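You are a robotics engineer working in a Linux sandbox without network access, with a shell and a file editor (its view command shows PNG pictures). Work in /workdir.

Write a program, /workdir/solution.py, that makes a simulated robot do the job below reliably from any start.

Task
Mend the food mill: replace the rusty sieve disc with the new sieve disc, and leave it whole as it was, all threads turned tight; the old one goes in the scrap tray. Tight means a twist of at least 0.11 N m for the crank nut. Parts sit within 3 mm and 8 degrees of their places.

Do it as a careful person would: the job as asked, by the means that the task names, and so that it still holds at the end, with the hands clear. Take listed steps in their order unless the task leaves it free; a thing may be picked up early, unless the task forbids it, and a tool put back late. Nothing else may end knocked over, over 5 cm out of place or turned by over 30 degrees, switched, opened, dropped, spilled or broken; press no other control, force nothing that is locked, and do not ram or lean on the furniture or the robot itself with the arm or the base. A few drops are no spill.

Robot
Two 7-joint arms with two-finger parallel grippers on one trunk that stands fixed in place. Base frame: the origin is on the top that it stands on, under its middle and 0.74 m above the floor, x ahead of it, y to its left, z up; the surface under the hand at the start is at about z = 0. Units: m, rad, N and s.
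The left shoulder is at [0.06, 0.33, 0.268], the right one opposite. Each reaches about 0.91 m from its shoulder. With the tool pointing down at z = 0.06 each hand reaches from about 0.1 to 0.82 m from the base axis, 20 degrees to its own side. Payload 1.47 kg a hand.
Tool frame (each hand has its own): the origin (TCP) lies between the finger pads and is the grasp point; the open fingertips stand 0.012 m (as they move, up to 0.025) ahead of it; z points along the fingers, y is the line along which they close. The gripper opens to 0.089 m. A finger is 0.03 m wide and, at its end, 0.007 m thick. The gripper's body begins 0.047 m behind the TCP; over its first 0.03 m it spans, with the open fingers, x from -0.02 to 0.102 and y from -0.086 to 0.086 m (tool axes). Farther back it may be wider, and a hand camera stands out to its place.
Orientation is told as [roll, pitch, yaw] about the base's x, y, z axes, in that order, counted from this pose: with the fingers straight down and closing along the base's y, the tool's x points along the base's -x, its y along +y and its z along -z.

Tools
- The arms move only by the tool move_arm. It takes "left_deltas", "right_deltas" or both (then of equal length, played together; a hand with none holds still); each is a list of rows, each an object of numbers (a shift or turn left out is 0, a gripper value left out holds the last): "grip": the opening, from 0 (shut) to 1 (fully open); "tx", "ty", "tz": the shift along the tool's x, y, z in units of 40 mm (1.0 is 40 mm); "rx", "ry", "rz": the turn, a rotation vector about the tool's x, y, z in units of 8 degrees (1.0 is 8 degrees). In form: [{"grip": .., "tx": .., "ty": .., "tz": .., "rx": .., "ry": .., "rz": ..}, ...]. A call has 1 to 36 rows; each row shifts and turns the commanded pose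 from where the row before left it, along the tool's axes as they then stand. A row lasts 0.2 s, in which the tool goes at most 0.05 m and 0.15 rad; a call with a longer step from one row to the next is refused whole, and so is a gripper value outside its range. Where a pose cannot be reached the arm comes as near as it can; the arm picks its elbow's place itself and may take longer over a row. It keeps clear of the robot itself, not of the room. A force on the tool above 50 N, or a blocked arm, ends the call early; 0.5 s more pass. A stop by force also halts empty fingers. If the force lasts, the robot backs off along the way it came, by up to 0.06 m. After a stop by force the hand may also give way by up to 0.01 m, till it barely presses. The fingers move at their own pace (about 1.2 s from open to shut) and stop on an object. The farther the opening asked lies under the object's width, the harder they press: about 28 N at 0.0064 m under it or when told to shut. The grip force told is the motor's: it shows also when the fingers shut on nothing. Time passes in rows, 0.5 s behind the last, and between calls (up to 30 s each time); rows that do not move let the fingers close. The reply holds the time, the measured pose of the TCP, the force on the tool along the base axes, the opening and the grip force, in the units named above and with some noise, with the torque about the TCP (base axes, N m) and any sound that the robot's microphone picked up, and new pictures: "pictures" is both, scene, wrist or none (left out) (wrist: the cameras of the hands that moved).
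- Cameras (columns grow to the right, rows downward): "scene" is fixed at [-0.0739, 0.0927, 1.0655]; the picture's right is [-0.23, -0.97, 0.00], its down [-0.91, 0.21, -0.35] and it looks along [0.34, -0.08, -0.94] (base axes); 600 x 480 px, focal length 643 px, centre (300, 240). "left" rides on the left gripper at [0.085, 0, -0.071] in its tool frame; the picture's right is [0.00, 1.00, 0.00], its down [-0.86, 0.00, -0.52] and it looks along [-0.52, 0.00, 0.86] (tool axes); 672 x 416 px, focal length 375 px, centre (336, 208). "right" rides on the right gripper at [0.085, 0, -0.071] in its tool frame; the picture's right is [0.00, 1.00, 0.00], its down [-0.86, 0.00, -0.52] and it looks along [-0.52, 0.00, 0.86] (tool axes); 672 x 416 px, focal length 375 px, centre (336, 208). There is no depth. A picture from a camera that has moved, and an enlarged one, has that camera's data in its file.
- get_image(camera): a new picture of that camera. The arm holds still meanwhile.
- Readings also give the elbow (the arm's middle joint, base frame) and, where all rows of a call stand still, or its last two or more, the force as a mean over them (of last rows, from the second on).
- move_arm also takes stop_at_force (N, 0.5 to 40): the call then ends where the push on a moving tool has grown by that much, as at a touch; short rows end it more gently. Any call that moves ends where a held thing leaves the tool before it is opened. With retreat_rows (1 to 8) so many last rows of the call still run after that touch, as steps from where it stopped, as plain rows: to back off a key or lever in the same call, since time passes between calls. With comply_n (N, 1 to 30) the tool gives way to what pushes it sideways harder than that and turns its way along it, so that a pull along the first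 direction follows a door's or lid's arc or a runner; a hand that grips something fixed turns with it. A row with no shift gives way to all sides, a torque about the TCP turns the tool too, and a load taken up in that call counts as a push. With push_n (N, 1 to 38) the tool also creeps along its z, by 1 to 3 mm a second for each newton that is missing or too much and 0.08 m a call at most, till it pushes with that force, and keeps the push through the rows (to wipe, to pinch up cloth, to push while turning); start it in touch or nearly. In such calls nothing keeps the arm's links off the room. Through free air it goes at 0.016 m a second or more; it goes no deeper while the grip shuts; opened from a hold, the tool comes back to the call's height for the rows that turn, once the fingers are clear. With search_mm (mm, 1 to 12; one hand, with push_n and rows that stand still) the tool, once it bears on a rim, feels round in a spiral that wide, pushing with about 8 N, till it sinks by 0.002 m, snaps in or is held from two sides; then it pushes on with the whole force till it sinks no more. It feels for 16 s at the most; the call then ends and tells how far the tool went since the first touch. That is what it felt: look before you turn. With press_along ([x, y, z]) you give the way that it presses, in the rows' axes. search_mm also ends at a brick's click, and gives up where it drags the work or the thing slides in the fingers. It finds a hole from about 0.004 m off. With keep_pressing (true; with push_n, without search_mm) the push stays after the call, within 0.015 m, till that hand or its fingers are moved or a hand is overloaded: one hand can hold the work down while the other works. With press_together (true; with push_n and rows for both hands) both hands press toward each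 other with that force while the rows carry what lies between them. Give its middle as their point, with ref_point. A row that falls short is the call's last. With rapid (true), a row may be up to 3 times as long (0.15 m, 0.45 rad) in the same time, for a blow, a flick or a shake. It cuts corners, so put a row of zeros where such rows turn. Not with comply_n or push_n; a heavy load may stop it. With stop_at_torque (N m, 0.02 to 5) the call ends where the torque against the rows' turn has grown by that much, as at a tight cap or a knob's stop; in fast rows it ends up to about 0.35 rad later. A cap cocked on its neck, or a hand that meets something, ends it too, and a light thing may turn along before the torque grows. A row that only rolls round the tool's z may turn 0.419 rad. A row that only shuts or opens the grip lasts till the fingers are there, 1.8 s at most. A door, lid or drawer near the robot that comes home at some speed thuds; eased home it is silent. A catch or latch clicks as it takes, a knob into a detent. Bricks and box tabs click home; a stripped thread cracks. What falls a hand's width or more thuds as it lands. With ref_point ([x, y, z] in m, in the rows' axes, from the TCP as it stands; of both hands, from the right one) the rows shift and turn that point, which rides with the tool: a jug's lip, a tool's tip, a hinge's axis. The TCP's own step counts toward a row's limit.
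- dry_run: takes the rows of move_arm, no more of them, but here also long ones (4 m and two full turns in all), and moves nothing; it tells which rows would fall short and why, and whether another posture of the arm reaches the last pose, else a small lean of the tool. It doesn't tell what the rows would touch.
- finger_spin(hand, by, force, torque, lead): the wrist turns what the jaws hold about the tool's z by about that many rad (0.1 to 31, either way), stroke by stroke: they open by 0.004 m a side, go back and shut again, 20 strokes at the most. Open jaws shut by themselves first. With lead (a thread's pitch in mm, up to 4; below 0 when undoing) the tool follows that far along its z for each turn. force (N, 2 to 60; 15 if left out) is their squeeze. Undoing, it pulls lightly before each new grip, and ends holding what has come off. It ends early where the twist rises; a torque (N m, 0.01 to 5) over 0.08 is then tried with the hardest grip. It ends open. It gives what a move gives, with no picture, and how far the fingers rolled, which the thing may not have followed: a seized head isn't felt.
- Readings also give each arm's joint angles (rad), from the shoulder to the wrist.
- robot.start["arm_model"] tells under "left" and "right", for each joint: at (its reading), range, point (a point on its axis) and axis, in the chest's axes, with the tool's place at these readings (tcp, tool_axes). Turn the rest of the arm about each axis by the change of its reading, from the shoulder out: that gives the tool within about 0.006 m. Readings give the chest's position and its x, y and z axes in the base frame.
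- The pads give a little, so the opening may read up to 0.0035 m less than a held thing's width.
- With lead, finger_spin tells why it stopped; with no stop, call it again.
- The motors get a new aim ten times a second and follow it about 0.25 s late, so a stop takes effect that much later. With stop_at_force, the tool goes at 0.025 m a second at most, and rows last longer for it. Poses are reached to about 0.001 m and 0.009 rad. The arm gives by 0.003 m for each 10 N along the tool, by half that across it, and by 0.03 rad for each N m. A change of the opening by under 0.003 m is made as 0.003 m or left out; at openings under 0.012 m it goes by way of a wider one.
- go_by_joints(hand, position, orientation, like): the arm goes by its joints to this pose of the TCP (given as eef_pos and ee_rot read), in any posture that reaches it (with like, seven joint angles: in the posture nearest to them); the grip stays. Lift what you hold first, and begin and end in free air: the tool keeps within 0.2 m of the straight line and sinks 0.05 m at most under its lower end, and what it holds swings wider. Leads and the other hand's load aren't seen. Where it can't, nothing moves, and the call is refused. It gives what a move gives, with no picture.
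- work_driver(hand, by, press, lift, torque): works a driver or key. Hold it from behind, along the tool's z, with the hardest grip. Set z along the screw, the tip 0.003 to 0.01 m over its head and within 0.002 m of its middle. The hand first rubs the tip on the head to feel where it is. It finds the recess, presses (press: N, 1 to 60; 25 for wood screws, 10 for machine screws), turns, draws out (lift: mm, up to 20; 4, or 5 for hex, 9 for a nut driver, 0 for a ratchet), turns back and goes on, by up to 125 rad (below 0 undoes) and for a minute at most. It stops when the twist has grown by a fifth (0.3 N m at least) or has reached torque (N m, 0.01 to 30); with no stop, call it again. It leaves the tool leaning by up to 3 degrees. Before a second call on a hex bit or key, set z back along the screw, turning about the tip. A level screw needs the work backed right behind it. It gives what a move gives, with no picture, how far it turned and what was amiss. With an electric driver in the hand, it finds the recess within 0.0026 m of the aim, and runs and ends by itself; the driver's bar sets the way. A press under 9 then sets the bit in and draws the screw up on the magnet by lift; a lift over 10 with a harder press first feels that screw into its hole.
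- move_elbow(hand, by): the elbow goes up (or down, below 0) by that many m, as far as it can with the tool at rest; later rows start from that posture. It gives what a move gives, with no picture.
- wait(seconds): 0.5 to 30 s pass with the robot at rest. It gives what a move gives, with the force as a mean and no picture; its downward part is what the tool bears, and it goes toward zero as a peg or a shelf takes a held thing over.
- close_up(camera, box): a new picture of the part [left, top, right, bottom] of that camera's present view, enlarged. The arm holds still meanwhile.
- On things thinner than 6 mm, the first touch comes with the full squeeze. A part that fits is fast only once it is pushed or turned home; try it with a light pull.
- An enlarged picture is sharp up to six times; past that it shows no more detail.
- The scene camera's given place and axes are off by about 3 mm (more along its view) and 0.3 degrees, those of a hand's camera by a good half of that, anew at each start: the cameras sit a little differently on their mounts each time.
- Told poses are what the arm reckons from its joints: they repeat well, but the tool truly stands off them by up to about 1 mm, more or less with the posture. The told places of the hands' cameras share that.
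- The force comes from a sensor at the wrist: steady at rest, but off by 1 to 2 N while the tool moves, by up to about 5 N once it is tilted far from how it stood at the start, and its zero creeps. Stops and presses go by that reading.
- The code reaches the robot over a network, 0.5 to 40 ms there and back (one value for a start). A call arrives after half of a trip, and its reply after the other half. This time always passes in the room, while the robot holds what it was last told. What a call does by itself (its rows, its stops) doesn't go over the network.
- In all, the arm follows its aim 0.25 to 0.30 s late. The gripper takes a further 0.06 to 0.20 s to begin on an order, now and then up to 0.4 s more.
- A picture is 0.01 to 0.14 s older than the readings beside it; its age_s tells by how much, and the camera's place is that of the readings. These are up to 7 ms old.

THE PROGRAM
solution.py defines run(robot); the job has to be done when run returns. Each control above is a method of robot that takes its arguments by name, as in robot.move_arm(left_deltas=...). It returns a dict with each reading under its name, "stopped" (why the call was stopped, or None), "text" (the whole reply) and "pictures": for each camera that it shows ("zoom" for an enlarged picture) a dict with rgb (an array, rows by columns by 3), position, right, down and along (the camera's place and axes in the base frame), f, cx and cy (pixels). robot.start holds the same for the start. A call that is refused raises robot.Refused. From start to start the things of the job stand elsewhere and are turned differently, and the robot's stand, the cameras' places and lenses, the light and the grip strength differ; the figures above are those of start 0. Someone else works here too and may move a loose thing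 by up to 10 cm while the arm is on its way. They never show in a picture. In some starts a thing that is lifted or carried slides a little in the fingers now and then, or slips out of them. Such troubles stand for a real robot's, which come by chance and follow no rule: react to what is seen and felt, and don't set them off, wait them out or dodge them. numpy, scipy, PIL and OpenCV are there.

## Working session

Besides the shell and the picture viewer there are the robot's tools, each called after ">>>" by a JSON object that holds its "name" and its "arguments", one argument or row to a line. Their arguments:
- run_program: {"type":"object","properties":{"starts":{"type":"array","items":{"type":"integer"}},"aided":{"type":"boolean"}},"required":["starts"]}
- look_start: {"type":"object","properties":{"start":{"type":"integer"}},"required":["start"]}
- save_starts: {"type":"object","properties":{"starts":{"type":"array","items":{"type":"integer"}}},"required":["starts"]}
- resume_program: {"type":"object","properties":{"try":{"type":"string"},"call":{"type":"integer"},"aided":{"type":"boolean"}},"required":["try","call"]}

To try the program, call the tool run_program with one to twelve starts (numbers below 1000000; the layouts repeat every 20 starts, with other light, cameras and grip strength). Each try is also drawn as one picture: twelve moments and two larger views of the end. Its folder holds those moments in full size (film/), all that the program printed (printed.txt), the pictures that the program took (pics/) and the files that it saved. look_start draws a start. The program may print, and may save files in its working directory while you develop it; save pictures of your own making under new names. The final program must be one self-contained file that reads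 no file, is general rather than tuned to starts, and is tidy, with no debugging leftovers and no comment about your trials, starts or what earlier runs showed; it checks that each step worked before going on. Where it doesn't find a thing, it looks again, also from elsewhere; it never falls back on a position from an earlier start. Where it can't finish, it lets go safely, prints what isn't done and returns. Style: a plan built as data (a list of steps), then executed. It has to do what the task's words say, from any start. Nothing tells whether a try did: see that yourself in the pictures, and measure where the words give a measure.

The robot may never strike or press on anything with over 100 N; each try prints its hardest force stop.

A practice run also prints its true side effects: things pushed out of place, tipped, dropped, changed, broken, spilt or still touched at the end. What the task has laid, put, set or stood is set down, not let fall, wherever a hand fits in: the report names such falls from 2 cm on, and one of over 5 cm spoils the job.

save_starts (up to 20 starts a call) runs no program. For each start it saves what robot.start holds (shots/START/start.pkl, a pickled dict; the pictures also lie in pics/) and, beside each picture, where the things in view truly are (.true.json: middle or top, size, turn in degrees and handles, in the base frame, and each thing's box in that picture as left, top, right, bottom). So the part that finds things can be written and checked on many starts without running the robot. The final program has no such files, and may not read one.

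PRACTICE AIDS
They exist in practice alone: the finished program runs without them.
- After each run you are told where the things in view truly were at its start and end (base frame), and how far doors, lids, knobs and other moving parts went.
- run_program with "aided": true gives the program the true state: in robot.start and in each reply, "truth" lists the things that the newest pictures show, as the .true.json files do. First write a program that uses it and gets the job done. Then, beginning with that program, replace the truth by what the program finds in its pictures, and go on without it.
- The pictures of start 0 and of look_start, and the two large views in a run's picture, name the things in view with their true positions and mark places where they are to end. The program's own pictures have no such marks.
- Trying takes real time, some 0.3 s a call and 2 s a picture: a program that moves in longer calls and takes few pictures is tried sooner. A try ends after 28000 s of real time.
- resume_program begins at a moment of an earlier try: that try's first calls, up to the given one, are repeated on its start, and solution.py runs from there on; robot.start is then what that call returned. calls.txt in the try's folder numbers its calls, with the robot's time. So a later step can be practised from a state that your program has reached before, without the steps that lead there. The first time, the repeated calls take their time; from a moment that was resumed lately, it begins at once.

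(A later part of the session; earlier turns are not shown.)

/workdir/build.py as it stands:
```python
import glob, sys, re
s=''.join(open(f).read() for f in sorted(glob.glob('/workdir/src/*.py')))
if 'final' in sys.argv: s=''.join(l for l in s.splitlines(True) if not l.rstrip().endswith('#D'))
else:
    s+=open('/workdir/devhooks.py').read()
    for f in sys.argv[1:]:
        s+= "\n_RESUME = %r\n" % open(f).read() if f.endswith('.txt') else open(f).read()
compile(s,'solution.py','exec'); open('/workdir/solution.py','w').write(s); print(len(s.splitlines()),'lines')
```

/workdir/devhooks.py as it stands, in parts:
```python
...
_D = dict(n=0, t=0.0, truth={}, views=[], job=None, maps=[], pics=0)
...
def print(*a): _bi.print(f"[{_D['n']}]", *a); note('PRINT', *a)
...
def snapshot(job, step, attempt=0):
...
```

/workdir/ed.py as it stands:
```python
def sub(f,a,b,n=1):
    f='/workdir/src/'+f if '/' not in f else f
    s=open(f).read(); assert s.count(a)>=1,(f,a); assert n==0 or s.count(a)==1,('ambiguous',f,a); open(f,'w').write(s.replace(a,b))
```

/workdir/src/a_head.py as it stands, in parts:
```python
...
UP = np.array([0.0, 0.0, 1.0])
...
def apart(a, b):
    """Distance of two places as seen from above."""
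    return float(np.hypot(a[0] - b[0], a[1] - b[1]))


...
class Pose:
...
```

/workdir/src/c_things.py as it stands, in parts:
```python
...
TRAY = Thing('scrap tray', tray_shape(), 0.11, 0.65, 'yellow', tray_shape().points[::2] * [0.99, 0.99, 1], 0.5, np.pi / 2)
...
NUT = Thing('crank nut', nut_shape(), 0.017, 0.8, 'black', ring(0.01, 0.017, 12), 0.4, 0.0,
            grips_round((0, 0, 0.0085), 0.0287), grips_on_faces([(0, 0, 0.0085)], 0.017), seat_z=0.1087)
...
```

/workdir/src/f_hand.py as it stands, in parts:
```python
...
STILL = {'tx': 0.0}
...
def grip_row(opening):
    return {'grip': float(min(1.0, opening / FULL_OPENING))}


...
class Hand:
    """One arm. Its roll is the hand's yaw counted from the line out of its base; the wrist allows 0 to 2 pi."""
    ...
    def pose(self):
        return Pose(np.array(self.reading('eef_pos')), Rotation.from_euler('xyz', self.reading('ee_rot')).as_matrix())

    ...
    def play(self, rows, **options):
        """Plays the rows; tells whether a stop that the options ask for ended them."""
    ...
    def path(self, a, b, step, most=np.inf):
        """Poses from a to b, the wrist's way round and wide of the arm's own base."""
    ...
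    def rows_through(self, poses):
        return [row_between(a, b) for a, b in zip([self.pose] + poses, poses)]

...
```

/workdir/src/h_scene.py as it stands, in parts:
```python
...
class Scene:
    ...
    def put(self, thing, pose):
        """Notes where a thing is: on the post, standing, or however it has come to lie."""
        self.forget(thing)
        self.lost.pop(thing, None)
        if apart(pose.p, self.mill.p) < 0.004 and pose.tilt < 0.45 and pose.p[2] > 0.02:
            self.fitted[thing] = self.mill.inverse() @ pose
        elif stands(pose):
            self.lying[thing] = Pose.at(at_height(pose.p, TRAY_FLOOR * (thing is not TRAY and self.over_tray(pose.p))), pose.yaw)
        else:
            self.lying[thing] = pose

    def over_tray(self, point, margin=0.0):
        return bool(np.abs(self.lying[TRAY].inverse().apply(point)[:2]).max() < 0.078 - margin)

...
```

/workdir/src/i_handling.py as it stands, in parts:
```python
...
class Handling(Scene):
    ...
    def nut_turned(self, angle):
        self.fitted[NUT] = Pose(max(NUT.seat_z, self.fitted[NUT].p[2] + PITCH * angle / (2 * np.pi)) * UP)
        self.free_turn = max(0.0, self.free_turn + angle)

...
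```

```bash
        return apart(pose.p, before.p) + (0.03 * abs(wrap(pose.yaw - before.yaw, thing.period)) if thing.period else 0)

    def seek(self, thing):
        """Looks for a lost thing: closely where it was last, and then all over the table."""
        last = self.lost[thing]
        for place, z in [(last.p, 0.24), (last.p, 0.42)] + [(at_height(place, 0.0), 0.42) for place in SEARCH_PLACES]:
            pose = self.look_for(thing, place, z, last)
            if pose is not None and thing is not TRAY and (z > 0.3 or apart(pose.p, place) > 0.07):
                pose = self.look_for(thing, pose.p, 0.24, pose)
            if pose is not None:
                compare(thing.name, pose)  #D
                self.put(thing, pose)
                return
        raise Trouble(f'the {thing.name} is not to be seen')

    def look_for(self, thing, place, z, guess):
        hand = min((self.left, self.right), key=lambda hand: hand.discomfort(place) + 0.05 * (hand is not self.working) - bool(hand.part))
        self.use(hand)
        views = list(self.views_round(hand, place, z))
        if apart(place, self.mill.p) < 0.1:
            self.track_mill(hand, views[-1])
        others = self.in_the_way(hand)
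        if thing is TRAY:
            return max((find_standing(view, thing, place, z, others) for view in views), key=lambda fit: fit[0])[1]
        return find_fallen(views, thing, place, z, self.mill, others, [guess, self.mill @ self.seats[thing]])

    def see_in_place(self, hand, view, part, loose=False):
        """Checks that the part is close to where it should be, and notes where exactly."""
        pose = find_near([view], part, self.pose_of(part), self.in_the_way(hand, but=part), loose)
        if pose is None:
            if part in self.fitted:
                self.lose(part, self.pose_of(part))
            raise Trouble(f'the {part.name} is not where it was expected')
        compare(part.name, pose)  #D
        if part in self.fitted:
            self.fitted[part] = self.mill.inverse() @ pose
        else:
            self.lying[part] = pose
        if part is CRANK and part in self.fitted:       # the paddle turns with it
            self.fitted[PADDLE] = Pose.at(PADDLE.seat_z * UP, self.fitted[CRANK].yaw + self.seats[PADDLE].yaw - self.seats[CRANK].yaw)
        return pose

    def see_hold(self, hand, view):
        """Notes how the part sits in the fingers; tells whether it could be seen."""
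        hold = find_held(view, hand.part, hand.hold)
        hand.hold = hold or hand.hold
        compare(hand.part.name, hold and hand.pose @ hold)  #D
        return hold is not None


E
cat > src/i_handling.py <<'E'
# ---------------------------------------------------------------- taking parts and putting them down

PALM_Z = 0.072          # the TCP's height where the palm touches the post
HOLD_DOWN, EASE_OFF = lift_row(-0.0012), lift_row(0.0012)   # a push on the nut keeps the mill from turning along
SPREAD = 0.018          # how much wider than a part the fingers are opened


class Handling(Scene):
    """Takes parts from wherever they are, and sets them down."""

    def __init__(self, robot):
        super().__init__(robot)
        self.free_turn = 0.0    # how far the nut can surely be turned before it bears

    # -------- choosing

    @staticmethod
    def first_in_reach(hand, options, limit):
        """Of the options (cost, poses to go through, choice), the cheapest choice that the arm can carry out."""
        failed = []
        for cost, poses, choice in sorted(options, key=lambda option: option[0]):
            if cost > limit or len(failed) > 24:
                break
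            if all(poses[-1].angle_to(pose) > 0.16 for pose in failed):
                if hand.reaches(*poses):
                    note('chosen', hand.name, cost, len(options), len(failed), poses[-1].p, np.degrees(poses[-1].lean), hand.roll_for(poses[-1].p, poses[-1].yaw))  #D
                    return choice
                failed.append(poses[-1])
        note('none', hand.name, len(options), len(failed), min([option[0] for option in options], default=0))  #D
        return None

    def poised(self, grasp):
        """The pose from which the hand comes at a part, along its fingers."""
        return grasp.backed(max(0.055, (0.175 if self.over_mill(grasp.p) else 0.095) - grasp.p[2]))

    def ways_to_take(self, hand, part, holds):
        pose, seat, relief = self.pose_of(part), self.mill @ self.seats[part], self.relief(but=part)
        for hold in holds:
            grasp, opening = pose @ hold.pose.inverse(), hold.width + SPREAD
            if grasp.tilt > 1.15 or part in self.fitted and hold.pose.tilt > 0.01:
                continue
            cost = hold.cost + hand.strain(grasp) + 10 * max(0.0, -hold.pose.apply(part.shape.middle)[0]) * (part is CRANK)
            if part.period and part.is_held_true(hold.pose):
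                cost += max(0.0, abs(hand.roll_for(seat.p, seat.yaw - hold.pose.yaw) - np.pi) - 2.2)
            if part not in self.fitted:
                body = grasp.apply(hull(opening))
                cost += relief.crowding(np.vstack([body + by * grasp.R[:, 2] for by in (0, 0.03, 0.06)]))
                if cost == np.inf or not fits_round(hold.pose.apply(part.shape.cloud), hold.width, opening):
                    continue
            yield cost, (self.poised(grasp), grasp), hold

    def choose_hold(self, part):
        """The hand to take the part with, and its hold: if possible one that the part can be fitted with."""
        hands = (self.left, self.right) if part is OLD_DISC else (self.right, self.left)
        for askew in (False, True):
            for hand in hands:
                if apart(self.pose_of(part).p, hand.base) < 0.8:
                    self.use(hand)
                    options = list(self.ways_to_take(hand, part, part.all_holds if askew else part.true_holds))
                    hold = self.first_in_reach(hand, options, 9 if askew else 1.5)
                    if hold:
                        return hand, hold
        cover = next((other for other in (CRANK, PADDLE) if other in self.fitted), None)
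        if part in self.fitted or not self.over_mill(self.pose_of(part).p) or cover is None:
            raise Trouble(f'there is no way to take the {part.name}')
        self.lay_aside(cover)
        self.lose(part, self.lying[part])
        self.seek(part)
        return self.choose_hold(part)

    def spot_for(self, hand):
        """A free place for the held part: near the mill, in easy reach, and away from all that is tall or unknown."""
        spots = self.table.grid.reshape(-1, 3)
        way = self.mill.p + np.linspace(0.3, 0.9, 5)[:, None, None] * (spots - self.mill.p)
        headroom = self.table.room(self.footprints(tall_only=True) + [(foot, 0.1) for foot in ROBOT_FEET])(spots)
        cost = (np.linalg.norm(spots - self.mill.p, axis=1) + 5 * hand.discomfort(spots)
                + 12 * np.maximum(0, hand.part.radius + 0.05 - self.table.room(self.footprints())(spots))
                + 5 * np.maximum(0, 0.13 - headroom) + (0.7 if hand.hold.tilt < 0.5 else 4) * np.maximum(0, 0.2 - headroom)
                + 5 * np.maximum(0, 0.06 - self.table.room([])(way)).max(axis=0))
        log_map(self, spots[cost.argmin()], cost.min())  #D
        return spots[cost.argmin()]

    def placing(self, hand, spot):
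        """The hand's pose that sets its part on the spot, as nearly upright as the hand can lean."""
        hold, shape, relief = hand.hold, hand.part.shape, self.relief()
        righting = np.cross(hold.R[:, 2], UP)
        righting *= hold.tilt / max(np.linalg.norm(righting), 1e-9)
        cloud, body, options = hold.apply(shape.cloud), hull(round(hand.opening + 0.016, 3)), []
        for angle in np.arange(hold.tilt, -1e-6, -0.08):
            lean = turned(righting * angle / max(hold.tilt, 1e-9))
            under_part, under_hand = -(cloud @ lean[2]).min(), -(body @ lean[2]).min()
            fall = max(0.0, under_hand - under_part)
            if fall > 0.01 or angle > 1.15:
                continue
            for roll in np.arange(0.6, 5.75, 0.15):
                R = turned(hand.yaw_for(spot, roll) * UP) @ lean
                pose = Pose(at_height(spot - R @ hold.apply(shape.middle), spot[2] + under_part + fall), R)
                cost = 2 * (hold.tilt - angle) + 20 * fall + hand.strain(pose) + relief.crowding(pose.apply(body))
                options.append((cost, (pose.raised(0.09), pose), pose))
        pose = self.first_in_reach(hand, options, 9)
        if pose is None:
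            raise Trouble(f'there is no way to set the {hand.part.name} down at {spot.round(2)}')
        return pose

    # -------- taking a part

    def fetch(self, part):
        """Gets the part into a hand, from the mill or from where it lies; gives that hand."""
        for _ in range(5):
            hand, hold = self.choose_hold(part)
            if self.approach(hand, part, hold):
                break
        else:
            raise Trouble(f'the {part.name} does not stay in its place')
        if part in self.fitted or stands(self.lying[part]):
            pose = self.grip_by_sight(hand, part, hold)
        else:
            pose = self.grip_by_feel(hand, part, hold)
        if part is NUT and part in self.fitted:
            self.unscrew(hand)
            pose = hand.pose @ hold.pose
        hand.part, hand.hold = part, hand.pose.inverse() @ pose
        hand.hold.p[1] = hold.pose.p[1]
        self.forget(part)
        hand.rise(by_feel=pose.p[2] > 0)
        return hand

    def approach(self, hand, part, hold):
        """Brings the open hand before the part; tells whether the part is still there."""
        hand.travel(self.poised(self.pose_of(part) @ hold.pose.inverse()), opening=hold.width + SPREAD)
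        if part not in self.fitted and not stands(self.lying[part]):
            return True
        view = self.look(hand)
        if self.track(hand, view, part) > 0.012:
            return False
        if part is CRANK and part in self.fitted:
            self.see_in_place(hand, view, part, loose=True)
        return True

    def come_round(self, hand, part, grasp):
        hand.settle(self.poised(grasp), 0.001)
        on_palm = part in self.fitted and grasp.p[2] < PALM_Z
        if hand.feel(grasp, 3, slowly=0.014 if on_palm else 0.004) and not (on_palm and hand.pose.p[2] < PALM_Z + 0.002):
            raise Trouble(f'the hand met something on its way down to the {part.name}')
        hand.play([STILL])

    def grip_by_sight(self, hand, part, hold):
        """Comes down round the part, centres the fingers on it and shuts them; gives its pose."""
        self.come_round(hand, part, self.pose_of(part) @ hold.pose.inverse())
        pose = self.see_in_place(hand, self.look(hand), part, loose=part is CRANK and part in self.fitted)
        off = (hand.pose.inverse() @ pose @ hold.pose.inverse()).p * (1, 1, 0)
        if np.linalg.norm(off) > 0.0012:
            hand.go(Pose(hand.pose.apply(off), hand.pose.R))
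        hand.shut_on(part, hold.width)
        return pose

    def grip_by_feel(self, hand, part, hold):
        """Takes a part that lies askew. A touch may shift it, so it counts as lost until it is held."""
        pose = self.lying[part]
        self.lose(part, pose)
        self.come_round(hand, part, pose @ hold.pose.inverse())
        hand.shut_on(part, hold.width)
        del self.lost[part]
        return pose

    def nut_turned(self, angle):
        self.fitted[NUT] = Pose(max(NUT.seat_z, self.fitted[NUT].p[2] + PITCH * angle / (2 * np.pi)) * UP)
        self.free_turn = max(0.0, self.free_turn + angle)

    def regrip_nut(self, hand, direction):
        hand.regrip(self.fitted[NUT].p[2] - NUT.true_holds[0].pose.p[2], direction)

    def unscrew(self, hand):
        """Turns the gripped nut stroke by stroke, until a light pull shows it to be off its thread."""
        self.nut_turned(0.0)
        if self.fitted[NUT].p[2] > POST_TOP - 0.005 and not hand.tug():
            return
        if hand.room_to_turn(1) < 2.5:
            self.regrip_nut(hand, 1)
        hand.play([HOLD_DOWN] + roll_rows(1.4, 0.06, PITCH) + [EASE_OFF])
        note('loosened', hand.pose.p, hand.reading('force'), hand.twist)  #D
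        for _ in range(16):
            angle = hand.room_to_turn(1)
            hand.play(roll_rows(angle, 0.41, PITCH) + [STILL])
            note('undo', self.free_turn, hand.pose.p, hand.reading('force'), hand.opening, hand.wrist)  #D
            if not hand.tug():
                return
            hand.play(roll_rows(-0.4, 0.41, PITCH))     # so that it is not let go on the very end of its thread
            self.nut_turned(angle - 0.4)
            self.regrip_nut(hand, 1)
        raise Trouble('the nut does not come off')

    # -------- putting a part down

    def set_down(self, hand, spot, hold_seen):
        """Lowers the held part by feel until it bears, lets go and looks how it has come to rest."""
        part, target = hand.part, self.placing(hand, spot)
        if hand.route(target):
            hand.travel(target.raised(0.09))
        hand.go(Pose(at_height(target.p, hand.pose.p[2]), target.R))
        bears = hand.feel(target.raised(-0.014), 3, slowly=0.024, crawl=0.0025)
        note('contact', bears, hand.pose.p[2] - target.p[2], np.degrees((hand.pose @ hand.hold).tilt))  #D
        if hold_seen and (not bears or hand.pose.p[2] > target.p[2] + 0.016):
            raise Trouble(f'the {part.name} did not come to stand')
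        pose = Pose(at_height(hand.pose.p, target.p[2]), hand.pose.R) @ hand.hold
        hand.let_go()
        self.lose(part, pose)
        hand.go(hand.pose.backed(0.07), step=0.02)
        if hold_seen and pose.tilt < 0.12:
            self.put(part, Pose.at(at_height(pose.p, 0.0), pose.yaw))
            self.track(hand, self.look(hand), part)
        else:
            self.seek(part)

    def park(self, hand):
        """Sets the held part down on a free place."""
        part, spot = hand.part, self.spot_for(hand)
        self.shunned.append(spot)       # until it has proved good
        hand.travel(self.placing(hand, spot).raised(0.09))
        view = self.look(hand)
        hold_seen = self.see_hold(hand, view)
        ground = spot + np.vstack([ring(share * (part.radius + 0.015), 0.0, 24) for share in (0.3, 0.55, 0.8, 1.0)])
        held = hand.pose @ hand.hold
        ground = ground[view.open_to(ground, [(part.shape, Pose(held.p + shift, held.R)) for shift in ring(0.005, 0.0, 6)])]
        note('ground', len(ground), view.shows_table(ground).sum())  #D
        if hold_seen and np.count_nonzero(~view.shows_table(ground)) > 12:
            raise Trouble('something lies on the chosen place')
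        self.set_down(hand, spot, hold_seen)
        self.shunned.pop()

    def is_scrapped(self, part):
        pose = self.lying.get(part)
        return part is OLD_DISC and pose is not None and self.over_tray(pose.p, 0.054) and pose.apply(part.shape.middle)[2] < 0.025

    def lay_aside(self, part):
        """Gets the part to stand upright on the open table; one that has fallen over may take several rounds."""
        for _ in range(6):
            pose = self.lying.get(part)
            if self.is_scrapped(part) or pose is not None and stands(pose) and not self.over_tray(pose.p):
                return
            self.park(self.fetch(part))
        raise Trouble(f'the {part.name} does not come to stand upright')


E
cat > src/j_job.py <<'E'
# ---------------------------------------------------------------- the job

AIMS = [(0, 0), (1, 0), (-1, 0), (0, 1), (0, -1), (2, 0), (-2, 0)]      # in units of a part's play
TIGHT = 0.165           # the twist that the nut is turned to


class Job(Handling):
    """The actions that the plan is made of. After trouble and recover, each can be begun again."""

    def scrap(self, part):
        if self.is_scrapped(part):
            return
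        hand = self.fetch(part)
        for z in (0.13, 0.06):
            for _ in range(5):
                pose = self.placing(hand, self.lying[TRAY].p + TRAY_FLOOR * UP)
                hand.travel(Pose(pose.p + z * UP - 0.025 * heading(pose.yaw), pose.R))      # so that three of its sides are in view
                view = self.look(hand)
                hold_seen = self.see_hold(hand, view)
                if self.track(hand, view, TRAY) < 0.012:
                    break
            else:
                raise Trouble('the tray does not stay in its place')
        self.set_down(hand, self.lying[TRAY].p + TRAY_FLOOR * UP, hold_seen)
        if not self.is_scrapped(part):
            raise Trouble(f'the {part.name} does not lie in the tray')

    # -------- putting a part on the post

    def seat_of(self, hand, part):
        """Where the held part has to come to lie."""
        if part is CRANK:
            paddle = self.pose_of(PADDLE)
            return Pose.at(at_height(paddle.p, part.seat_z), paddle.yaw + self.seats[CRANK].yaw - self.seats[PADDLE].yaw)
        if part is PADDLE:
            return self.mill @ self.seats[part] @ Pose.at((0, 0, 0), 0.035)     # tightening drags it back by that
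        roll = np.pi + hand.side * 2.6 if part is NUT else hand.easy_roll
        return Pose.at(at_height(self.mill.p, part.seat_z), hand.yaw_for(self.mill.p, roll) + hand.hold.yaw)

    def bring(self, part):
        """Fetches the part, once all that goes under it is in, and holds it over the post; gives the hand and the seat."""
        for lower in STACK[:STACK.index(part)]:
            self.fit(lower)
        hand = self.fetch(part)
        for _ in range(5):
            if not part.is_held_true(hand.hold):
                break
            seat = self.seat_of(hand, part)
            hand.travel(Pose(at_height(seat.p, CLEAR_Z + 0.002), seat.R) @ hand.hold.inverse())
            view = self.look(hand)
            if not self.see_hold(hand, view):
                break
            if self.track_mill(hand, view) < 0.008 and part.is_held_true(hand.hold):
                if part is CRANK:
                    self.see_in_place(hand, view, PADDLE)
                return hand, self.seat_of(hand, part)
        raise Trouble(f'the {part.name} cannot be brought true over the post')

    def is_seated(self, part):
        return part in self.fitted and self.fitted[part].p[2] < part.seat_z + 0.005

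    def fit(self, part):
        """Slides the part onto the post, trying next to the aim where it meets an edge."""
        if self.is_seated(part):
            return
        hand, seat = self.bring(part)
        if not any(self.enter(hand, part, Pose(seat.p + hand.pose.R @ [x, y, 0] * part.play, seat.R)) for x, y in AIMS):
            raise Trouble(f'the {part.name} does not go onto the post')
        hand.let_go()
        self.lose(part, seat)       # until it has been seen there
        hand.rise()
        view = self.look(hand)
        if self.track_mill(hand, view) > 0.015:
            raise Trouble('the mill has moved')
        self.put(part, Pose(at_height(self.mill.p, part.seat_z), seat.R))
        self.see_in_place(hand, view, part, loose=True)
        if not self.is_seated(part):
            raise Trouble(f'the {part.name} stands too high')
        if part is not CRANK:
            self.fitted[part] = Pose.at(part.seat_z * UP, self.fitted[part].yaw)

    def over_entry(self, hand, part, seat):
        """Brings the part to just above where it slides on; gives the hand's pose for the seated part."""
        home = seat @ hand.hold.inverse()
        start = home.raised(part.entry_z - part.seat_z + 0.004)
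        if hand.pose.p[2] > start.p[2] + 0.004:
            hand.settle(Pose(at_height(start.p, hand.pose.p[2]), start.R), 0.0015)
            if hand.feel(start, 4, slowly=0.003):
                raise Trouble(f'the {part.name} met something over the post')
        else:
            hand.go(Pose(at_height(hand.pose.p, start.p[2]), hand.pose.R))
        hand.settle(start, 0.4 * part.play)
        return home

    def enter(self, hand, part, seat):
        """One try at sliding the part down to that seat; tells whether it got there."""
        home = self.over_entry(hand, part, seat)
        depth = part.entry_z - part.seat_z
        note('enter', hand.pose.p, home.p)  #D
        if hand.feel(home.raised(depth - 0.007), 4, slowly=0.02, crawl=0.0015) and hand.pose.p[2] > home.p[2] + depth - 0.004:
            note('stalled', hand.pose.p[2] - home.p[2] - depth, hand.reading('force'))  #D
            return False
        lowest = max(home.p[2], PALM_Z + 0.002)
        hand.slide(Pose(at_height(home.p, lowest - 0.003 * (lowest == home.p[2])), home.R), 5, slowly=0.008)
        note('down', hand.pose.p[2] - lowest, hand.reading('force'))  #D
        if hand.pose.p[2] > lowest + 0.004:
            raise Trouble(f'the {part.name} sticks on the post')
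        return True

    # -------- the nut

    def start_nut(self):
        """Sets the nut on the post and turns it under a light push; a light pull shows whether its thread has taken."""
        hand, seat = self.bring(NUT)
        if not hand.feel(self.over_entry(hand, NUT, seat), 3, slowly=0.02, crawl=0.0015):
            raise Trouble('the nut did not meet the post')
        nut = hand.pose @ hand.hold
        note('nut on post', nut.p, hand.reading('force'))  #D
        angles = np.arange(0.135, hand.room_to_turn(-1), 0.135)
        hand.part = None
        self.lose(NUT, nut)         # until it is known to be fast
        hand.play(hand.rows_through([Pose.at(nut.p, nut.yaw - angle) @ hand.hold.inverse() for angle in angles]), push_n=4)
        nut = hand.pose @ hand.hold
        note('first stroke', nut.p, hand.reading('force'), hand.wrist)  #D
        fast = hand.tug()
        del self.lost[NUT]
        if not fast:
            hand.part = NUT
            raise Trouble('the thread does not take')
        self.fitted[NUT] = Pose(nut.p[2] * UP)
        self.nut_turned(-angles[-1])
        if hand.pose.tilt > 0.03 or apart(hand.pose.p, nut.p) > 0.0015:
            hand.play([grip_row(hand.opening + 0.012)])
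            hand.settle(Pose.at(nut.p - NUT.true_holds[0].pose.p[2] * UP, hand.pose.yaw), 0.0008)
            hand.shut_on(NUT, hand.gripped_width)

    def tighten(self):
        if self.working.opening > self.working.gripped_width + 0.005:
            self.start_nut()
        hand = self.working
        for _ in range(16):
            self.regrip_nut(hand, -1)
            fast = min(hand.room_to_turn(-1), max(0.0, self.free_turn - 2.3))
            slow = max(0.0, hand.room_to_turn(-1) - fast - 0.1)
            rows = roll_rows(-fast, 0.41, PITCH) + roll_rows(-slow, 0.13, PITCH)
            bears = hand.play(rows + [STILL], stop_at_torque=0.07 if slow else 0.12)
            self.nut_turned(-fast - slow)
            note('do', fast, slow, bears, hand.pose.p, hand.twist, hand.opening, hand.wrist)  #D
            if bears and self.snug(hand):
                hand.let_go()
                return
        raise Trouble('the nut does not get tight')

    def snug(self, hand):
        """Turns on in small steps and reads the twist at rest; tells whether the nut is tight."""
        if hand.room_to_turn(-1) < 1.0:
            self.regrip_nut(hand, -1)
        twists = []
        while len(twists) < 26:
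            hand.play(([] if twists else [HOLD_DOWN]) + roll_rows(-0.044, 0.1) + [STILL] * 2)
            twists.append(hand.twist)
            note('snug', hand.twist, hand.opening, hand.reading('force'), hand.pose.p, np.degrees(hand.pose.yaw))  #D
            if twists[-1] >= TIGHT or min(twists[-8:]) >= 0.125 and len(twists) >= 8:
                return True
            if len(twists) >= 7 and max(twists[-7:]) < 0.04:
                break
        return False

    # -------- at the end, and after trouble

    def inspect(self):
        """Looks from two sides whether every part sits in its place."""
        hand, views = self.working, []
        for turn in (0.0, 1.5 if hand.easy_roll < np.pi else -1.5):
            hand.travel(hand.over(self.mill.p, 0.18, hand.easy_roll + turn), opening=0.06)
            views.append(self.look(hand))
            if self.track_mill(hand, views[-1]) > 0.015:
                raise Trouble('the mill has moved')
        for part in reversed(STACK):
            seat = self.mill @ self.seats[part]
            pose = find_near(views, part, Pose(seat.p, self.pose_of(part).R), self.in_the_way(hand, but=part), loose=True)
            compare(part.name, pose)  #D
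            if pose is None or np.linalg.norm(pose.p - seat.p) > 0.003 or pose.tilt > 0.14:
                raise Trouble(f'the {part.name} does not sit in its place')
            self.fitted[part] = self.mill.inverse() @ pose

    def clear_hands(self):
        for hand in (self.left, self.right):
            hand.rest()

    def empty_hands(self):
        for hand in (self.left, self.right):
            if not hand.part and hand.opening < 0.036:
                hand.let_go()
            hand.rise(by_feel=True)
            if hand.part:
                self.park(hand)

    def recover(self):
        """Empties the hands, finds what is lost, and stands every loose part upright on the open table."""
        self.empty_hands()
        for thing in list(self.lost):
            self.seek(thing)
        for part in [thing for thing in self.lying if thing is not TRAY]:
            self.lay_aside(part)


E
cat > src/k_plan.py <<'E'
# ---------------------------------------------------------------- the plan

@dataclass
class Step:
    aim: str
    action: object
    arguments: tuple = ()
    tries: int = 8


PLAN = [
    Step('find the mill, the tray and the new disc', Job.survey, tries=2),
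    Step('note how the mill is built', Job.study_mill),
    Step('undo the crank nut and lay it aside', Job.lay_aside, (NUT,)),
    Step('lift the crank off and lay it aside', Job.lay_aside, (CRANK,)),
    Step('lift the paddle out and lay it aside', Job.lay_aside, (PADDLE,)),
    Step('put the rusty disc in the scrap tray', Job.scrap, (OLD_DISC,)),
    Step('put the new disc in', Job.fit, (NEW_DISC,)),
    Step('put the paddle back', Job.fit, (PADDLE,)),
    Step('put the crank back', Job.fit, (CRANK,)),
    Step('start the crank nut on its thread', Job.start_nut),
    Step('turn the crank nut tight', Job.tighten),
    Step('check that the mill is whole', Job.inspect, tries=2),
    Step('take the hands clear', Job.clear_hands),
]
LAST_RESORT = [
    Step('set down what is held', Job.empty_hands, tries=3),
    Step('take the hands clear', Job.clear_hands, tries=1),
]


def carry_out(job, step):
    """Tries the step, recovering after each trouble; tells whether it is done."""
    for attempt in range(step.tries):
        try:
            if attempt and step in PLAN:
                job.recover()
            note('=====', step.aim); snapshot(job, step, attempt)  #D
            step.action(job, *step.arguments)
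            return True
        except Exception as trouble:
            print(f'{step.aim}: {trouble}')
            trace(trouble)  #D
            if isinstance(trouble, Slipped):
                job.lose(trouble.part, trouble.pose)
    return False


def run(robot):
    job = Job(robot)
    for number, step in enumerate(PLAN):
        if skip(job, number): continue  #D
        if not carry_out(job, step):
            for resort in LAST_RESORT:
                carry_out(job, resort)
            print('Not done: ' + '; '.join(rest.aim for rest in PLAN[number:]))
            return
    print('The mill is mended.')
E
python3 - <<'E'
from ed import sub
sub('a_head.py','import copy\n','import copy\nfrom contextlib import suppress\n')
sub('a_head.py','import cache, cached_property\n','import cache, cached_property\nfrom itertools import chain\n')
sub('/workdir/devhooks.py','def snapshot(job, step):\n','''def trace(e):
    if not isinstance(e, Trouble): print(_tb.format_exc())
def snapshot(job, step, attempt=0):
''')
sub('/workdir/devhooks.py',"    if control == 'get_image'","    if control == 'dry_run' and 'fall short' in reply['text']: note('dry', reply['text'][:230].replace(chr(10), ' '))\n    if control == 'get_image'")
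E
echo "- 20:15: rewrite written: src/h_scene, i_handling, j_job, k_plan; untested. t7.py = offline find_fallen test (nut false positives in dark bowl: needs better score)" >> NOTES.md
python3 build.py; python3 -m pyflakes solution.py 2>&1 | head
```

```text
Python 3.13.15
2013 lines
python3.13: No module named pyflakes
```

```bash
cd /workdir; python3 - <<'E'
from ed import sub
sub('h_scene.py',"        return bool(np.abs(self.lying[TRAY]","        return TRAY in self.lying and bool(np.abs(self.lying[TRAY]")
sub('h_scene.py',"TRAY_FLOOR * (thing is not TRAY and self.over_tray(pose.p))","TRAY_FLOOR * self.over_tray(pose.p)")
sub('i_handling.py',"by_feel=pose.p[2] > 0)","by_feel=pose.p[2] > 0.002)")
sub('j_job.py','''        self.fitted[NUT] = Pose(nut.p[2] * UP)
        self.nut_turned(-angles[-1])
''','''        self.fitted[NUT], self.free_turn = Pose(nut.p[2] * UP), self.free_turn - angles[-1]
''')
E
cat > xdrop.py <<'E'

# forced drops, for testing the recovery
_DROP_P, _DROP_ONLY, _DROP_SEED, _DROP_SHARE = 0.5, None, 0, None
_go = Hand.go
_dropped = dict(seen=set(), rng=None)
def _go_drop(self, target, step=0.035, opening=None):
    if self.part and apart(self.pose.p, target.p) > 0.06 and _D.get('step') and self.part in (_D['step'].arguments or (NUT,)):
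        key = _D['step'].aim
        if _dropped['rng'] is None: _dropped['rng'] = np.random.default_rng(_DROP_SEED + int(abs(self.link.robot.start['left_eef_pos'][0] * 1e4 + self.link.robot.start['right_eef_pos'][1] * 1e7)))
        if key not in _dropped['seen']:
            _dropped['seen'].add(key); rng = _dropped['rng']
            chance, share = rng.random(), float(np.clip(rng.uniform(-0.2, 1.1), 0, 1))
            share = share if _DROP_SHARE is None else _DROP_SHARE
            if chance < _DROP_P and (_DROP_ONLY is None or any(w in key for w in _DROP_ONLY)):
                rows = self.rows_through(self.path(self.pose, target, step)); k = int(share * len(rows))
                print('FORCED DROP', self.part.name, round(share, 2))
                part = self.part; self.part = None
                self.play(rows[:k] + [dict(row, **grip_row(self.opening + 0.008)) for row in (rows[k:] + [STILL] * 4)[:4]])
                self.part = part
                self.play([grip_row(0.0)])
    return _go(self, target, step, opening)
Hand.go = _go_drop
E
python3 - <<'E'
import sys; sys.path.insert(0,'/workdir')
from ed import sub
sub('/workdir/devhooks.py','def snapshot(job, step, attempt=0):\n',"def snapshot(job, step, attempt=0):\n    _D['step'] = step\n")
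E
python3 build.py
```

```text
2013 lines
```

>>> {"name": "run_program", "arguments": {
  "starts": [10],
  "aided": true
}}

```text
start 10: the program ran to its end; ended at 586 s after 288 calls; force stops 0; side effects: none; picture: runs/033_start10/film.png
truly, at the start (base frame, m): food mill bowl middle [0.347, 0.112, 0.059], turned -95.0 degrees; sieve disc middle [0.162, -0.181, 0.01], turned -6.0 degrees; mill paddle middle [0.332, 0.053, 0.07], turned -95.0 degrees; mill crank middle [0.331, 0.03, 0.11], turned -95.0 degrees; crank nut middle [0.334, 0.062, 0.117], turned -95.0 degrees; rusty sieve disc middle [0.334, 0.062, 0.042], turned -95.0 degrees; scrap tray inside top [0.3, 0.37, 0.004], turned -90.0 degrees; leaflet middle [0.615, 0.063, 0.133], turned -97.0 degrees; scrap tray middle [0.3, 0.37, 0.01], turned -90.0 degrees
truly, at the end (base frame, m): food mill bowl middle [0.347, 0.111, 0.059], turned -95.0 degrees; sieve disc middle [0.334, 0.061, 0.042], turned 1.0 degrees; mill paddle middle [0.334, 0.053, 0.07], turned -92.0 degrees; mill crank middle [0.332, 0.03, 0.11], turned -94.0 degrees; crank nut middle [0.334, 0.061, 0.117], turned -159.0 degrees; rusty sieve disc middle [0.3, 0.37, 0.014], turned -50.0 degrees; scrap tray inside top [0.3, 0.37, 0.004], turned -90.0 degrees; scrap tray middle [0.3, 0.37, 0.01], turned -90.0 degrees
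[288] The mill is mended.
```

```bash
cd /workdir; grep "=====\|chosen\|none\| dry \|contact\| do \|stalled\|down " runs/033_start10/log.txt | cut -c1-200; python3 build.py xdrop.py
```

```text
  [0 0s] ===== find the mill, the tray and the new disc
  [10 19s] ===== note how the mill is built
  [18 37s] ===== undo the crank nut and lay it aside
  [19 37s] chosen right 0.0014 42 0 [0.3347 0.062  0.1362] [0. 0. 0.] 5.4682
  [76 155s] chosen right 0.0 35 0 [ 0.33   -0.16    0.0275] [0. 0. 0.] 0.9
  [81 162s] chosen right 0.0 35 0 [ 0.3306 -0.1606  0.0276] [ 0.0072 -0.0192 -0.    ] 0.8975
  [83 169s] contact True 0.0005 0.0536
  [86 172s] ===== lift the crank off and lay it aside
  [87 172s] chosen right 0.0345 2 0 [0.3347 0.0623 0.122 ] [ 0.  0. -0.] 2.6245
  [97 189s] chosen right 0.0003 35 0 [ 0.376  -0.2396  0.0288] [-0.3579 -0.9295  0.    ] 2.0376
  [102 196s] chosen right 0.0005 35 0 [ 0.3708 -0.2394  0.0286] [-0.3 -1.   0. ] 1.8924
  [104 203s] contact True -0.0002 0.0793
  [107 206s] ===== lift the paddle out and lay it aside
  [108 206s] chosen right 0.0014 42 0 [0.3352 0.0616 0.1   ] [ 0.  0. -0.] 1.8709
  [118 225s] chosen right 0.0009 35 0 [ 0.5197 -0.3104  0.0606] [ 0.1719  0.2865 -0.    ] 1.9491
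  [123 233s] chosen right 0.0002 35 0 [ 0.519  -0.311   0.0604] [0.1965 0.1866 0.    ] 1.9479
  [125 239s] contact True 0.0033 0.1029
  [128 242s] ===== put the rusty disc in the scrap tray
  [139 265s] chosen left 0.0006 42 0 [0.336  0.0615 0.064 ] [0. 0. 0.] 5.4029
  [148 283s] chosen left 0.0015 35 0 [0.3047 0.3682 0.0441] [-0.2292 -0.1719  0.    ] 5.2503
  [153 289s] chosen left 0.0004 35 0 [0.3011 0.3701 0.0437] [-0.7629 -0.0123  0.    ] 5.2524
  [157 294s] chosen left 0.0001 35 0 [0.3005 0.3704 0.0439] [-0.4727  0.1219  0.    ] 5.2514
  [163 308s] contact True -0.0 0.072
  [166 312s] ===== put the new disc in
  [169 316s] chosen right 0.1035 126 0 [ 0.1652 -0.1759  0.0317] [ 0.  -9.7  0. ] 2.767
  [186 353s] down -0.0002 [0.3, 0.0, -0.7]
  [189 357s] ===== put the paddle back
  [190 357s] chosen right 0.0051 126 0 [ 0.5204 -0.3102  0.064 ] [ 0.  0. -0.] 2.6479
  [207 390s] down -0.0008 [0.2, -0.4, 0.2]
  [210 394s] ===== put the crank back
  [211 394s] chosen right 0.0177 6 0 [ 0.3708 -0.2397  0.028 ] [ 0.  0. -0.] 1.8894
  [230 428s] down 0.0002 [0.2, -0.6, 0.2]
  [233 431s] ===== start the crank nut on its thread
  [234 431s] chosen right 0.0173 118 0 [ 0.3305 -0.1598  0.0275] [0. 0. 0.] 3.4468
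  [263 486s] ===== turn the crank nut tight
  [265 497s] do 5.441 0.0 False [0.3349 0.0612 0.1409] 0.02 0.0295 2.709
  [267 506s] do 5.459 0.0 False [0.3349 0.0607 0.1397] 0.02 0.03 2.712
  [269 516s] do 5.459 0.0 False [0.335  0.0613 0.1393] 0.02 0.03 2.698
  [271 526s] do 5.445 0.0 False [0.3349 0.0606 0.1379] 0.02 0.03 2.702
  [273 538s] do 4.208 1.146 False [0.3345 0.0611 0.136 ] 0.03 0.03 2.599
  [276 556s] do 0.0 5.354 True [0.3342 0.0616 0.1361] -0.1 0.0293 2.19
  [282 569s] ===== check that the mill is whole
  [287 576s] ===== take the hands clear
2035 lines
```

>>> {"name": "run_program", "arguments": {
  "starts": [12,18,20,21],
  "aided": true
}}

```text
start 12: the program ran to its end; ended at 544 s after 242 calls; force stops 0; side effects: none; picture: runs/034_start12/film.png
truly, at the start (base frame, m): food mill bowl middle [0.407, 0.007, 0.059], turned -90.0 degrees; sieve disc middle [0.116, -0.158, 0.01], turned -53.0 degrees; mill paddle middle [0.399, -0.053, 0.07], turned -90.0 degrees; mill crank middle [0.399, -0.077, 0.11], turned -90.0 degrees; crank nut middle [0.399, -0.044, 0.117], turned -90.0 degrees; rusty sieve disc middle [0.399, -0.044, 0.042], turned -90.0 degrees; scrap tray inside top [0.3, 0.27, 0.004], turned -90.0 degrees; scrap tray middle [0.3, 0.27, 0.01], turned -90.0 degrees; leaflet middle [0.649, 0.078, 0.133], turned -97.0 degrees
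truly, at the end (base frame, m): food mill bowl middle [0.405, -0.002, 0.059], turned -91.0 degrees; sieve disc middle [0.116, -0.158, 0.01], turned -53.0 degrees; mill paddle middle [0.36, -0.442, 0.034], turned -149.0 degrees; mill crank middle [0.452, -0.321, 0.017], turned -164.0 degrees; crank nut middle [0.45, -0.318, 0.018], turned -109.0 degrees; rusty sieve disc middle [0.396, -0.053, 0.042], turned -91.0 degrees
[72] FORCED DROP crank nut 0.0
[74] undo the crank nut and lay it aside: the crank nut slipped out of the fingers
[99] undo the crank nut and lay it aside: something lies on the chosen place
[140] undo the crank nut and lay it aside: the hand met something on its way down to the crank nut
[153] undo the crank nut and lay it aside: the hand met something on its way down to the crank nut
[165] undo the crank nut and lay it aside: the crank is not where it was expected
[197] undo the crank nut and lay it aside: something lies on the chosen place
[210] undo the crank nut and lay it aside: the crank nut did not come to stand
[239] undo the crank nut and lay it aside: the right hand met something on its way down
[242] Not done: undo the crank nut and lay it aside; lift the crank off and lay it aside; lift the paddle out and lay it aside; put the rusty disc in the scrap tray; put the new disc in; put the paddle back; put the crank back; start the crank nut on its thread; turn the crank nut tight; check that the mill is whole; take the hands clear

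start 18: the program ran to its end; ended at 353 s after 163 calls; force stops 0; side effects: none; picture: runs/034_start18/film.png
truly, at the start (base frame, m): food mill bowl middle [0.397, 0.076, 0.059], turned -104.0 degrees; sieve disc middle [0.161, -0.181, 0.01], turned -31.0 degrees; mill paddle middle [0.374, 0.02, 0.07], turned -104.0 degrees; mill crank middle [0.369, -0.003, 0.11], turned -104.0 degrees; crank nut middle [0.377, 0.028, 0.117], turned -104.0 degrees; rusty sieve disc middle [0.377, 0.028, 0.042], turned -104.0 degrees; scrap tray inside top [0.3, 0.37, 0.004], turned -90.0 degrees; leaflet middle [0.653, 0.132, 0.133], turned -93.0 degrees; scrap tray middle [0.3, 0.37, 0.01], turned -90.0 degrees
truly, at the end (base frame, m): food mill bowl middle [0.397, 0.075, 0.059], turned -104.0 degrees; sieve disc middle [0.161, -0.181, 0.01], turned -31.0 degrees; mill paddle middle [0.374, 0.019, 0.07], turned -101.0 degrees; mill crank middle [0.34, -0.283, 0.017], turned -128.0 degrees; crank nut middle [0.407, 0.001, 0.049], turned -45.0 degrees; rusty sieve disc middle [0.377, 0.027, 0.042], turned -104.0 degrees; scrap tray inside top [0.3, 0.37, 0.004], turned -90.0 degrees; scrap tray middle [0.3, 0.37, 0.01], turned -90.0 degrees
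[74] FORCED DROP crank nut 0.1
[76] undo the crank nut and lay it aside: the crank nut slipped out of the fingers
[125] undo the crank nut and lay it aside: the hand met something on its way down to the crank nut
[131] undo the crank nut and lay it aside: the hand met something on its way down to the crank nut
[137] undo the crank nut and lay it aside: the hand met something on its way down to the crank nut
[143] undo the crank nut and lay it aside: the hand met something on its way down to the crank nut
[149] undo the crank nut and lay it aside: the hand met something on its way down to the crank nut
[155] undo the crank nut and lay it aside: the hand met something on its way down to the crank nut
[161] undo the crank nut and lay it aside: the hand met something on its way down to the crank nut
[163] Not done: undo the crank nut and lay it aside; lift the crank off and lay it aside; lift the paddle out and lay it aside; put the rusty disc in the scrap tray; put the new disc in; put the paddle back; put the crank back; start the crank nut on its thread; turn the crank nut tight; check that the mill is whole; take the hands clear

start 20: the program ran to its end; ended at 315 s after 135 calls; force stops 0; side effects: none; picture: runs/034_start20/film.png
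truly, at the start (base frame, m): food mill bowl middle [0.265, -0.015, 0.059], turned -142.0 degrees; sieve disc middle [0.349, -0.301, 0.01], turned -163.0 degrees; mill paddle middle [0.212, -0.045, 0.07], turned -142.0 degrees; mill crank middle [0.193, -0.06, 0.11], turned -142.0 degrees; crank nut middle [0.219, -0.04, 0.117], turned -142.0 degrees; rusty sieve disc middle [0.219, -0.04, 0.042], turned -142.0 degrees; scrap tray inside top [0.3, 0.27, 0.004], turned -90.0 degrees; leaflet middle [0.572, -0.148, 0.133], turned -88.0 degrees; scrap tray middle [0.3, 0.27, 0.01], turned -90.0 degrees
truly, at the end (base frame, m): food mill bowl middle [0.264, -0.015, 0.059], turned -142.0 degrees; sieve disc middle [0.349, -0.301, 0.01], turned -163.0 degrees; mill paddle middle [0.211, -0.045, 0.07], turned -138.0 degrees; mill crank middle [0.192, -0.064, 0.106], turned -138.0 degrees; crank nut middle [0.23, -0.09, 0.049], turned 47.0 degrees; rusty sieve disc middle [0.218, -0.04, 0.042], turned -142.0 degrees
[73] FORCED DROP crank nut 0.44
[75] undo the crank nut and lay it aside: the crank nut slipped out of the fingers
[102] undo the crank nut and lay it aside: the right hand met something on its way down
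[107] undo the crank nut and lay it aside: the right hand met something on its way down
[112] undo the crank nut and lay it aside: the right hand met something on its way down
[117] undo the crank nut and lay it aside: the right hand met something on its way down
[122] undo the crank nut and lay it aside: the right hand met something on its way down
[127] undo the crank nut and lay it aside: the right hand met something on its way down
[132] undo the crank nut and lay it aside: the right hand met something on its way down
[135] Not done: undo the crank nut and lay it aside; lift the crank off and lay it aside; lift the paddle out and lay it aside; put the rusty disc in the scrap tray; put the new disc in; put the paddle back; put the crank back; start the crank nut on its thread; turn the crank nut tight; check that the mill is whole; take the hands clear

start 21: the program ran to its end; ended at 723 s after 333 calls; force stops 0; side effects: none; picture: runs/034_start21/film.png
truly, at the start (base frame, m): food mill bowl middle [0.208, -0.015, 0.059], turned -85.0 degrees; sieve disc middle [0.336, -0.268, 0.01], turned 176.0 degrees; mill paddle middle [0.203, -0.075, 0.07], turned -85.0 degrees; mill crank middle [0.206, -0.099, 0.11], turned -85.0 degrees; crank nut middle [0.203, -0.066, 0.117], turned -85.0 degrees; rusty sieve disc middle [0.203, -0.066, 0.042], turned -85.0 degrees; scrap tray inside top [0.3, 0.27, 0.004], turned -90.0 degrees; leaflet middle [0.601, 0.019, 0.133], turned -109.0 degrees; scrap tray middle [0.3, 0.27, 0.01], turned -90.0 degrees
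truly, at the end (base frame, m): food mill bowl middle [0.207, -0.014, 0.059], turned -85.0 degrees; sieve disc middle [0.336, -0.268, 0.01], turned 176.0 degrees; mill paddle middle [0.203, -0.074, 0.07], turned -86.0 degrees; mill crank middle [0.368, -0.452, 0.016], turned -176.0 degrees; rusty sieve disc middle [0.203, -0.066, 0.042], turned -85.0 degrees
[77] FORCED DROP crank nut 1.0
[78] SOUND thud
[79] undo the crank nut and lay it aside: the crank nut slipped out of the fingers
[112] undo the crank nut and lay it aside: the fingers shut to 0.0 m, not on the crank nut
[132] undo the crank nut and lay it aside: the fingers shut to 0.0332 m, not on the crank nut
[145] undo the crank nut and lay it aside: the fingers shut to 0.0323 m, not on the crank nut
[235] undo the crank nut and lay it aside: the crank nut did not come to stand
[309] undo the crank nut and lay it aside: the crank nut did not come to stand
[313] SOUND thud
[313] undo the crank nut and lay it aside: the crank nut slipped out of the fingers
[328] undo the crank nut and lay it aside: the fingers shut to 0.0323 m, not on the crank nut
[333] Not done: undo the crank nut and lay it aside; lift the crank off and lay it aside; lift the paddle out and lay it aside; put the rusty disc in the scrap tray; put the new disc in; put the paddle back; put the crank back; start the crank nut on its thread; turn the crank nut tight; check that the mill is whole; take the hands clear
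```

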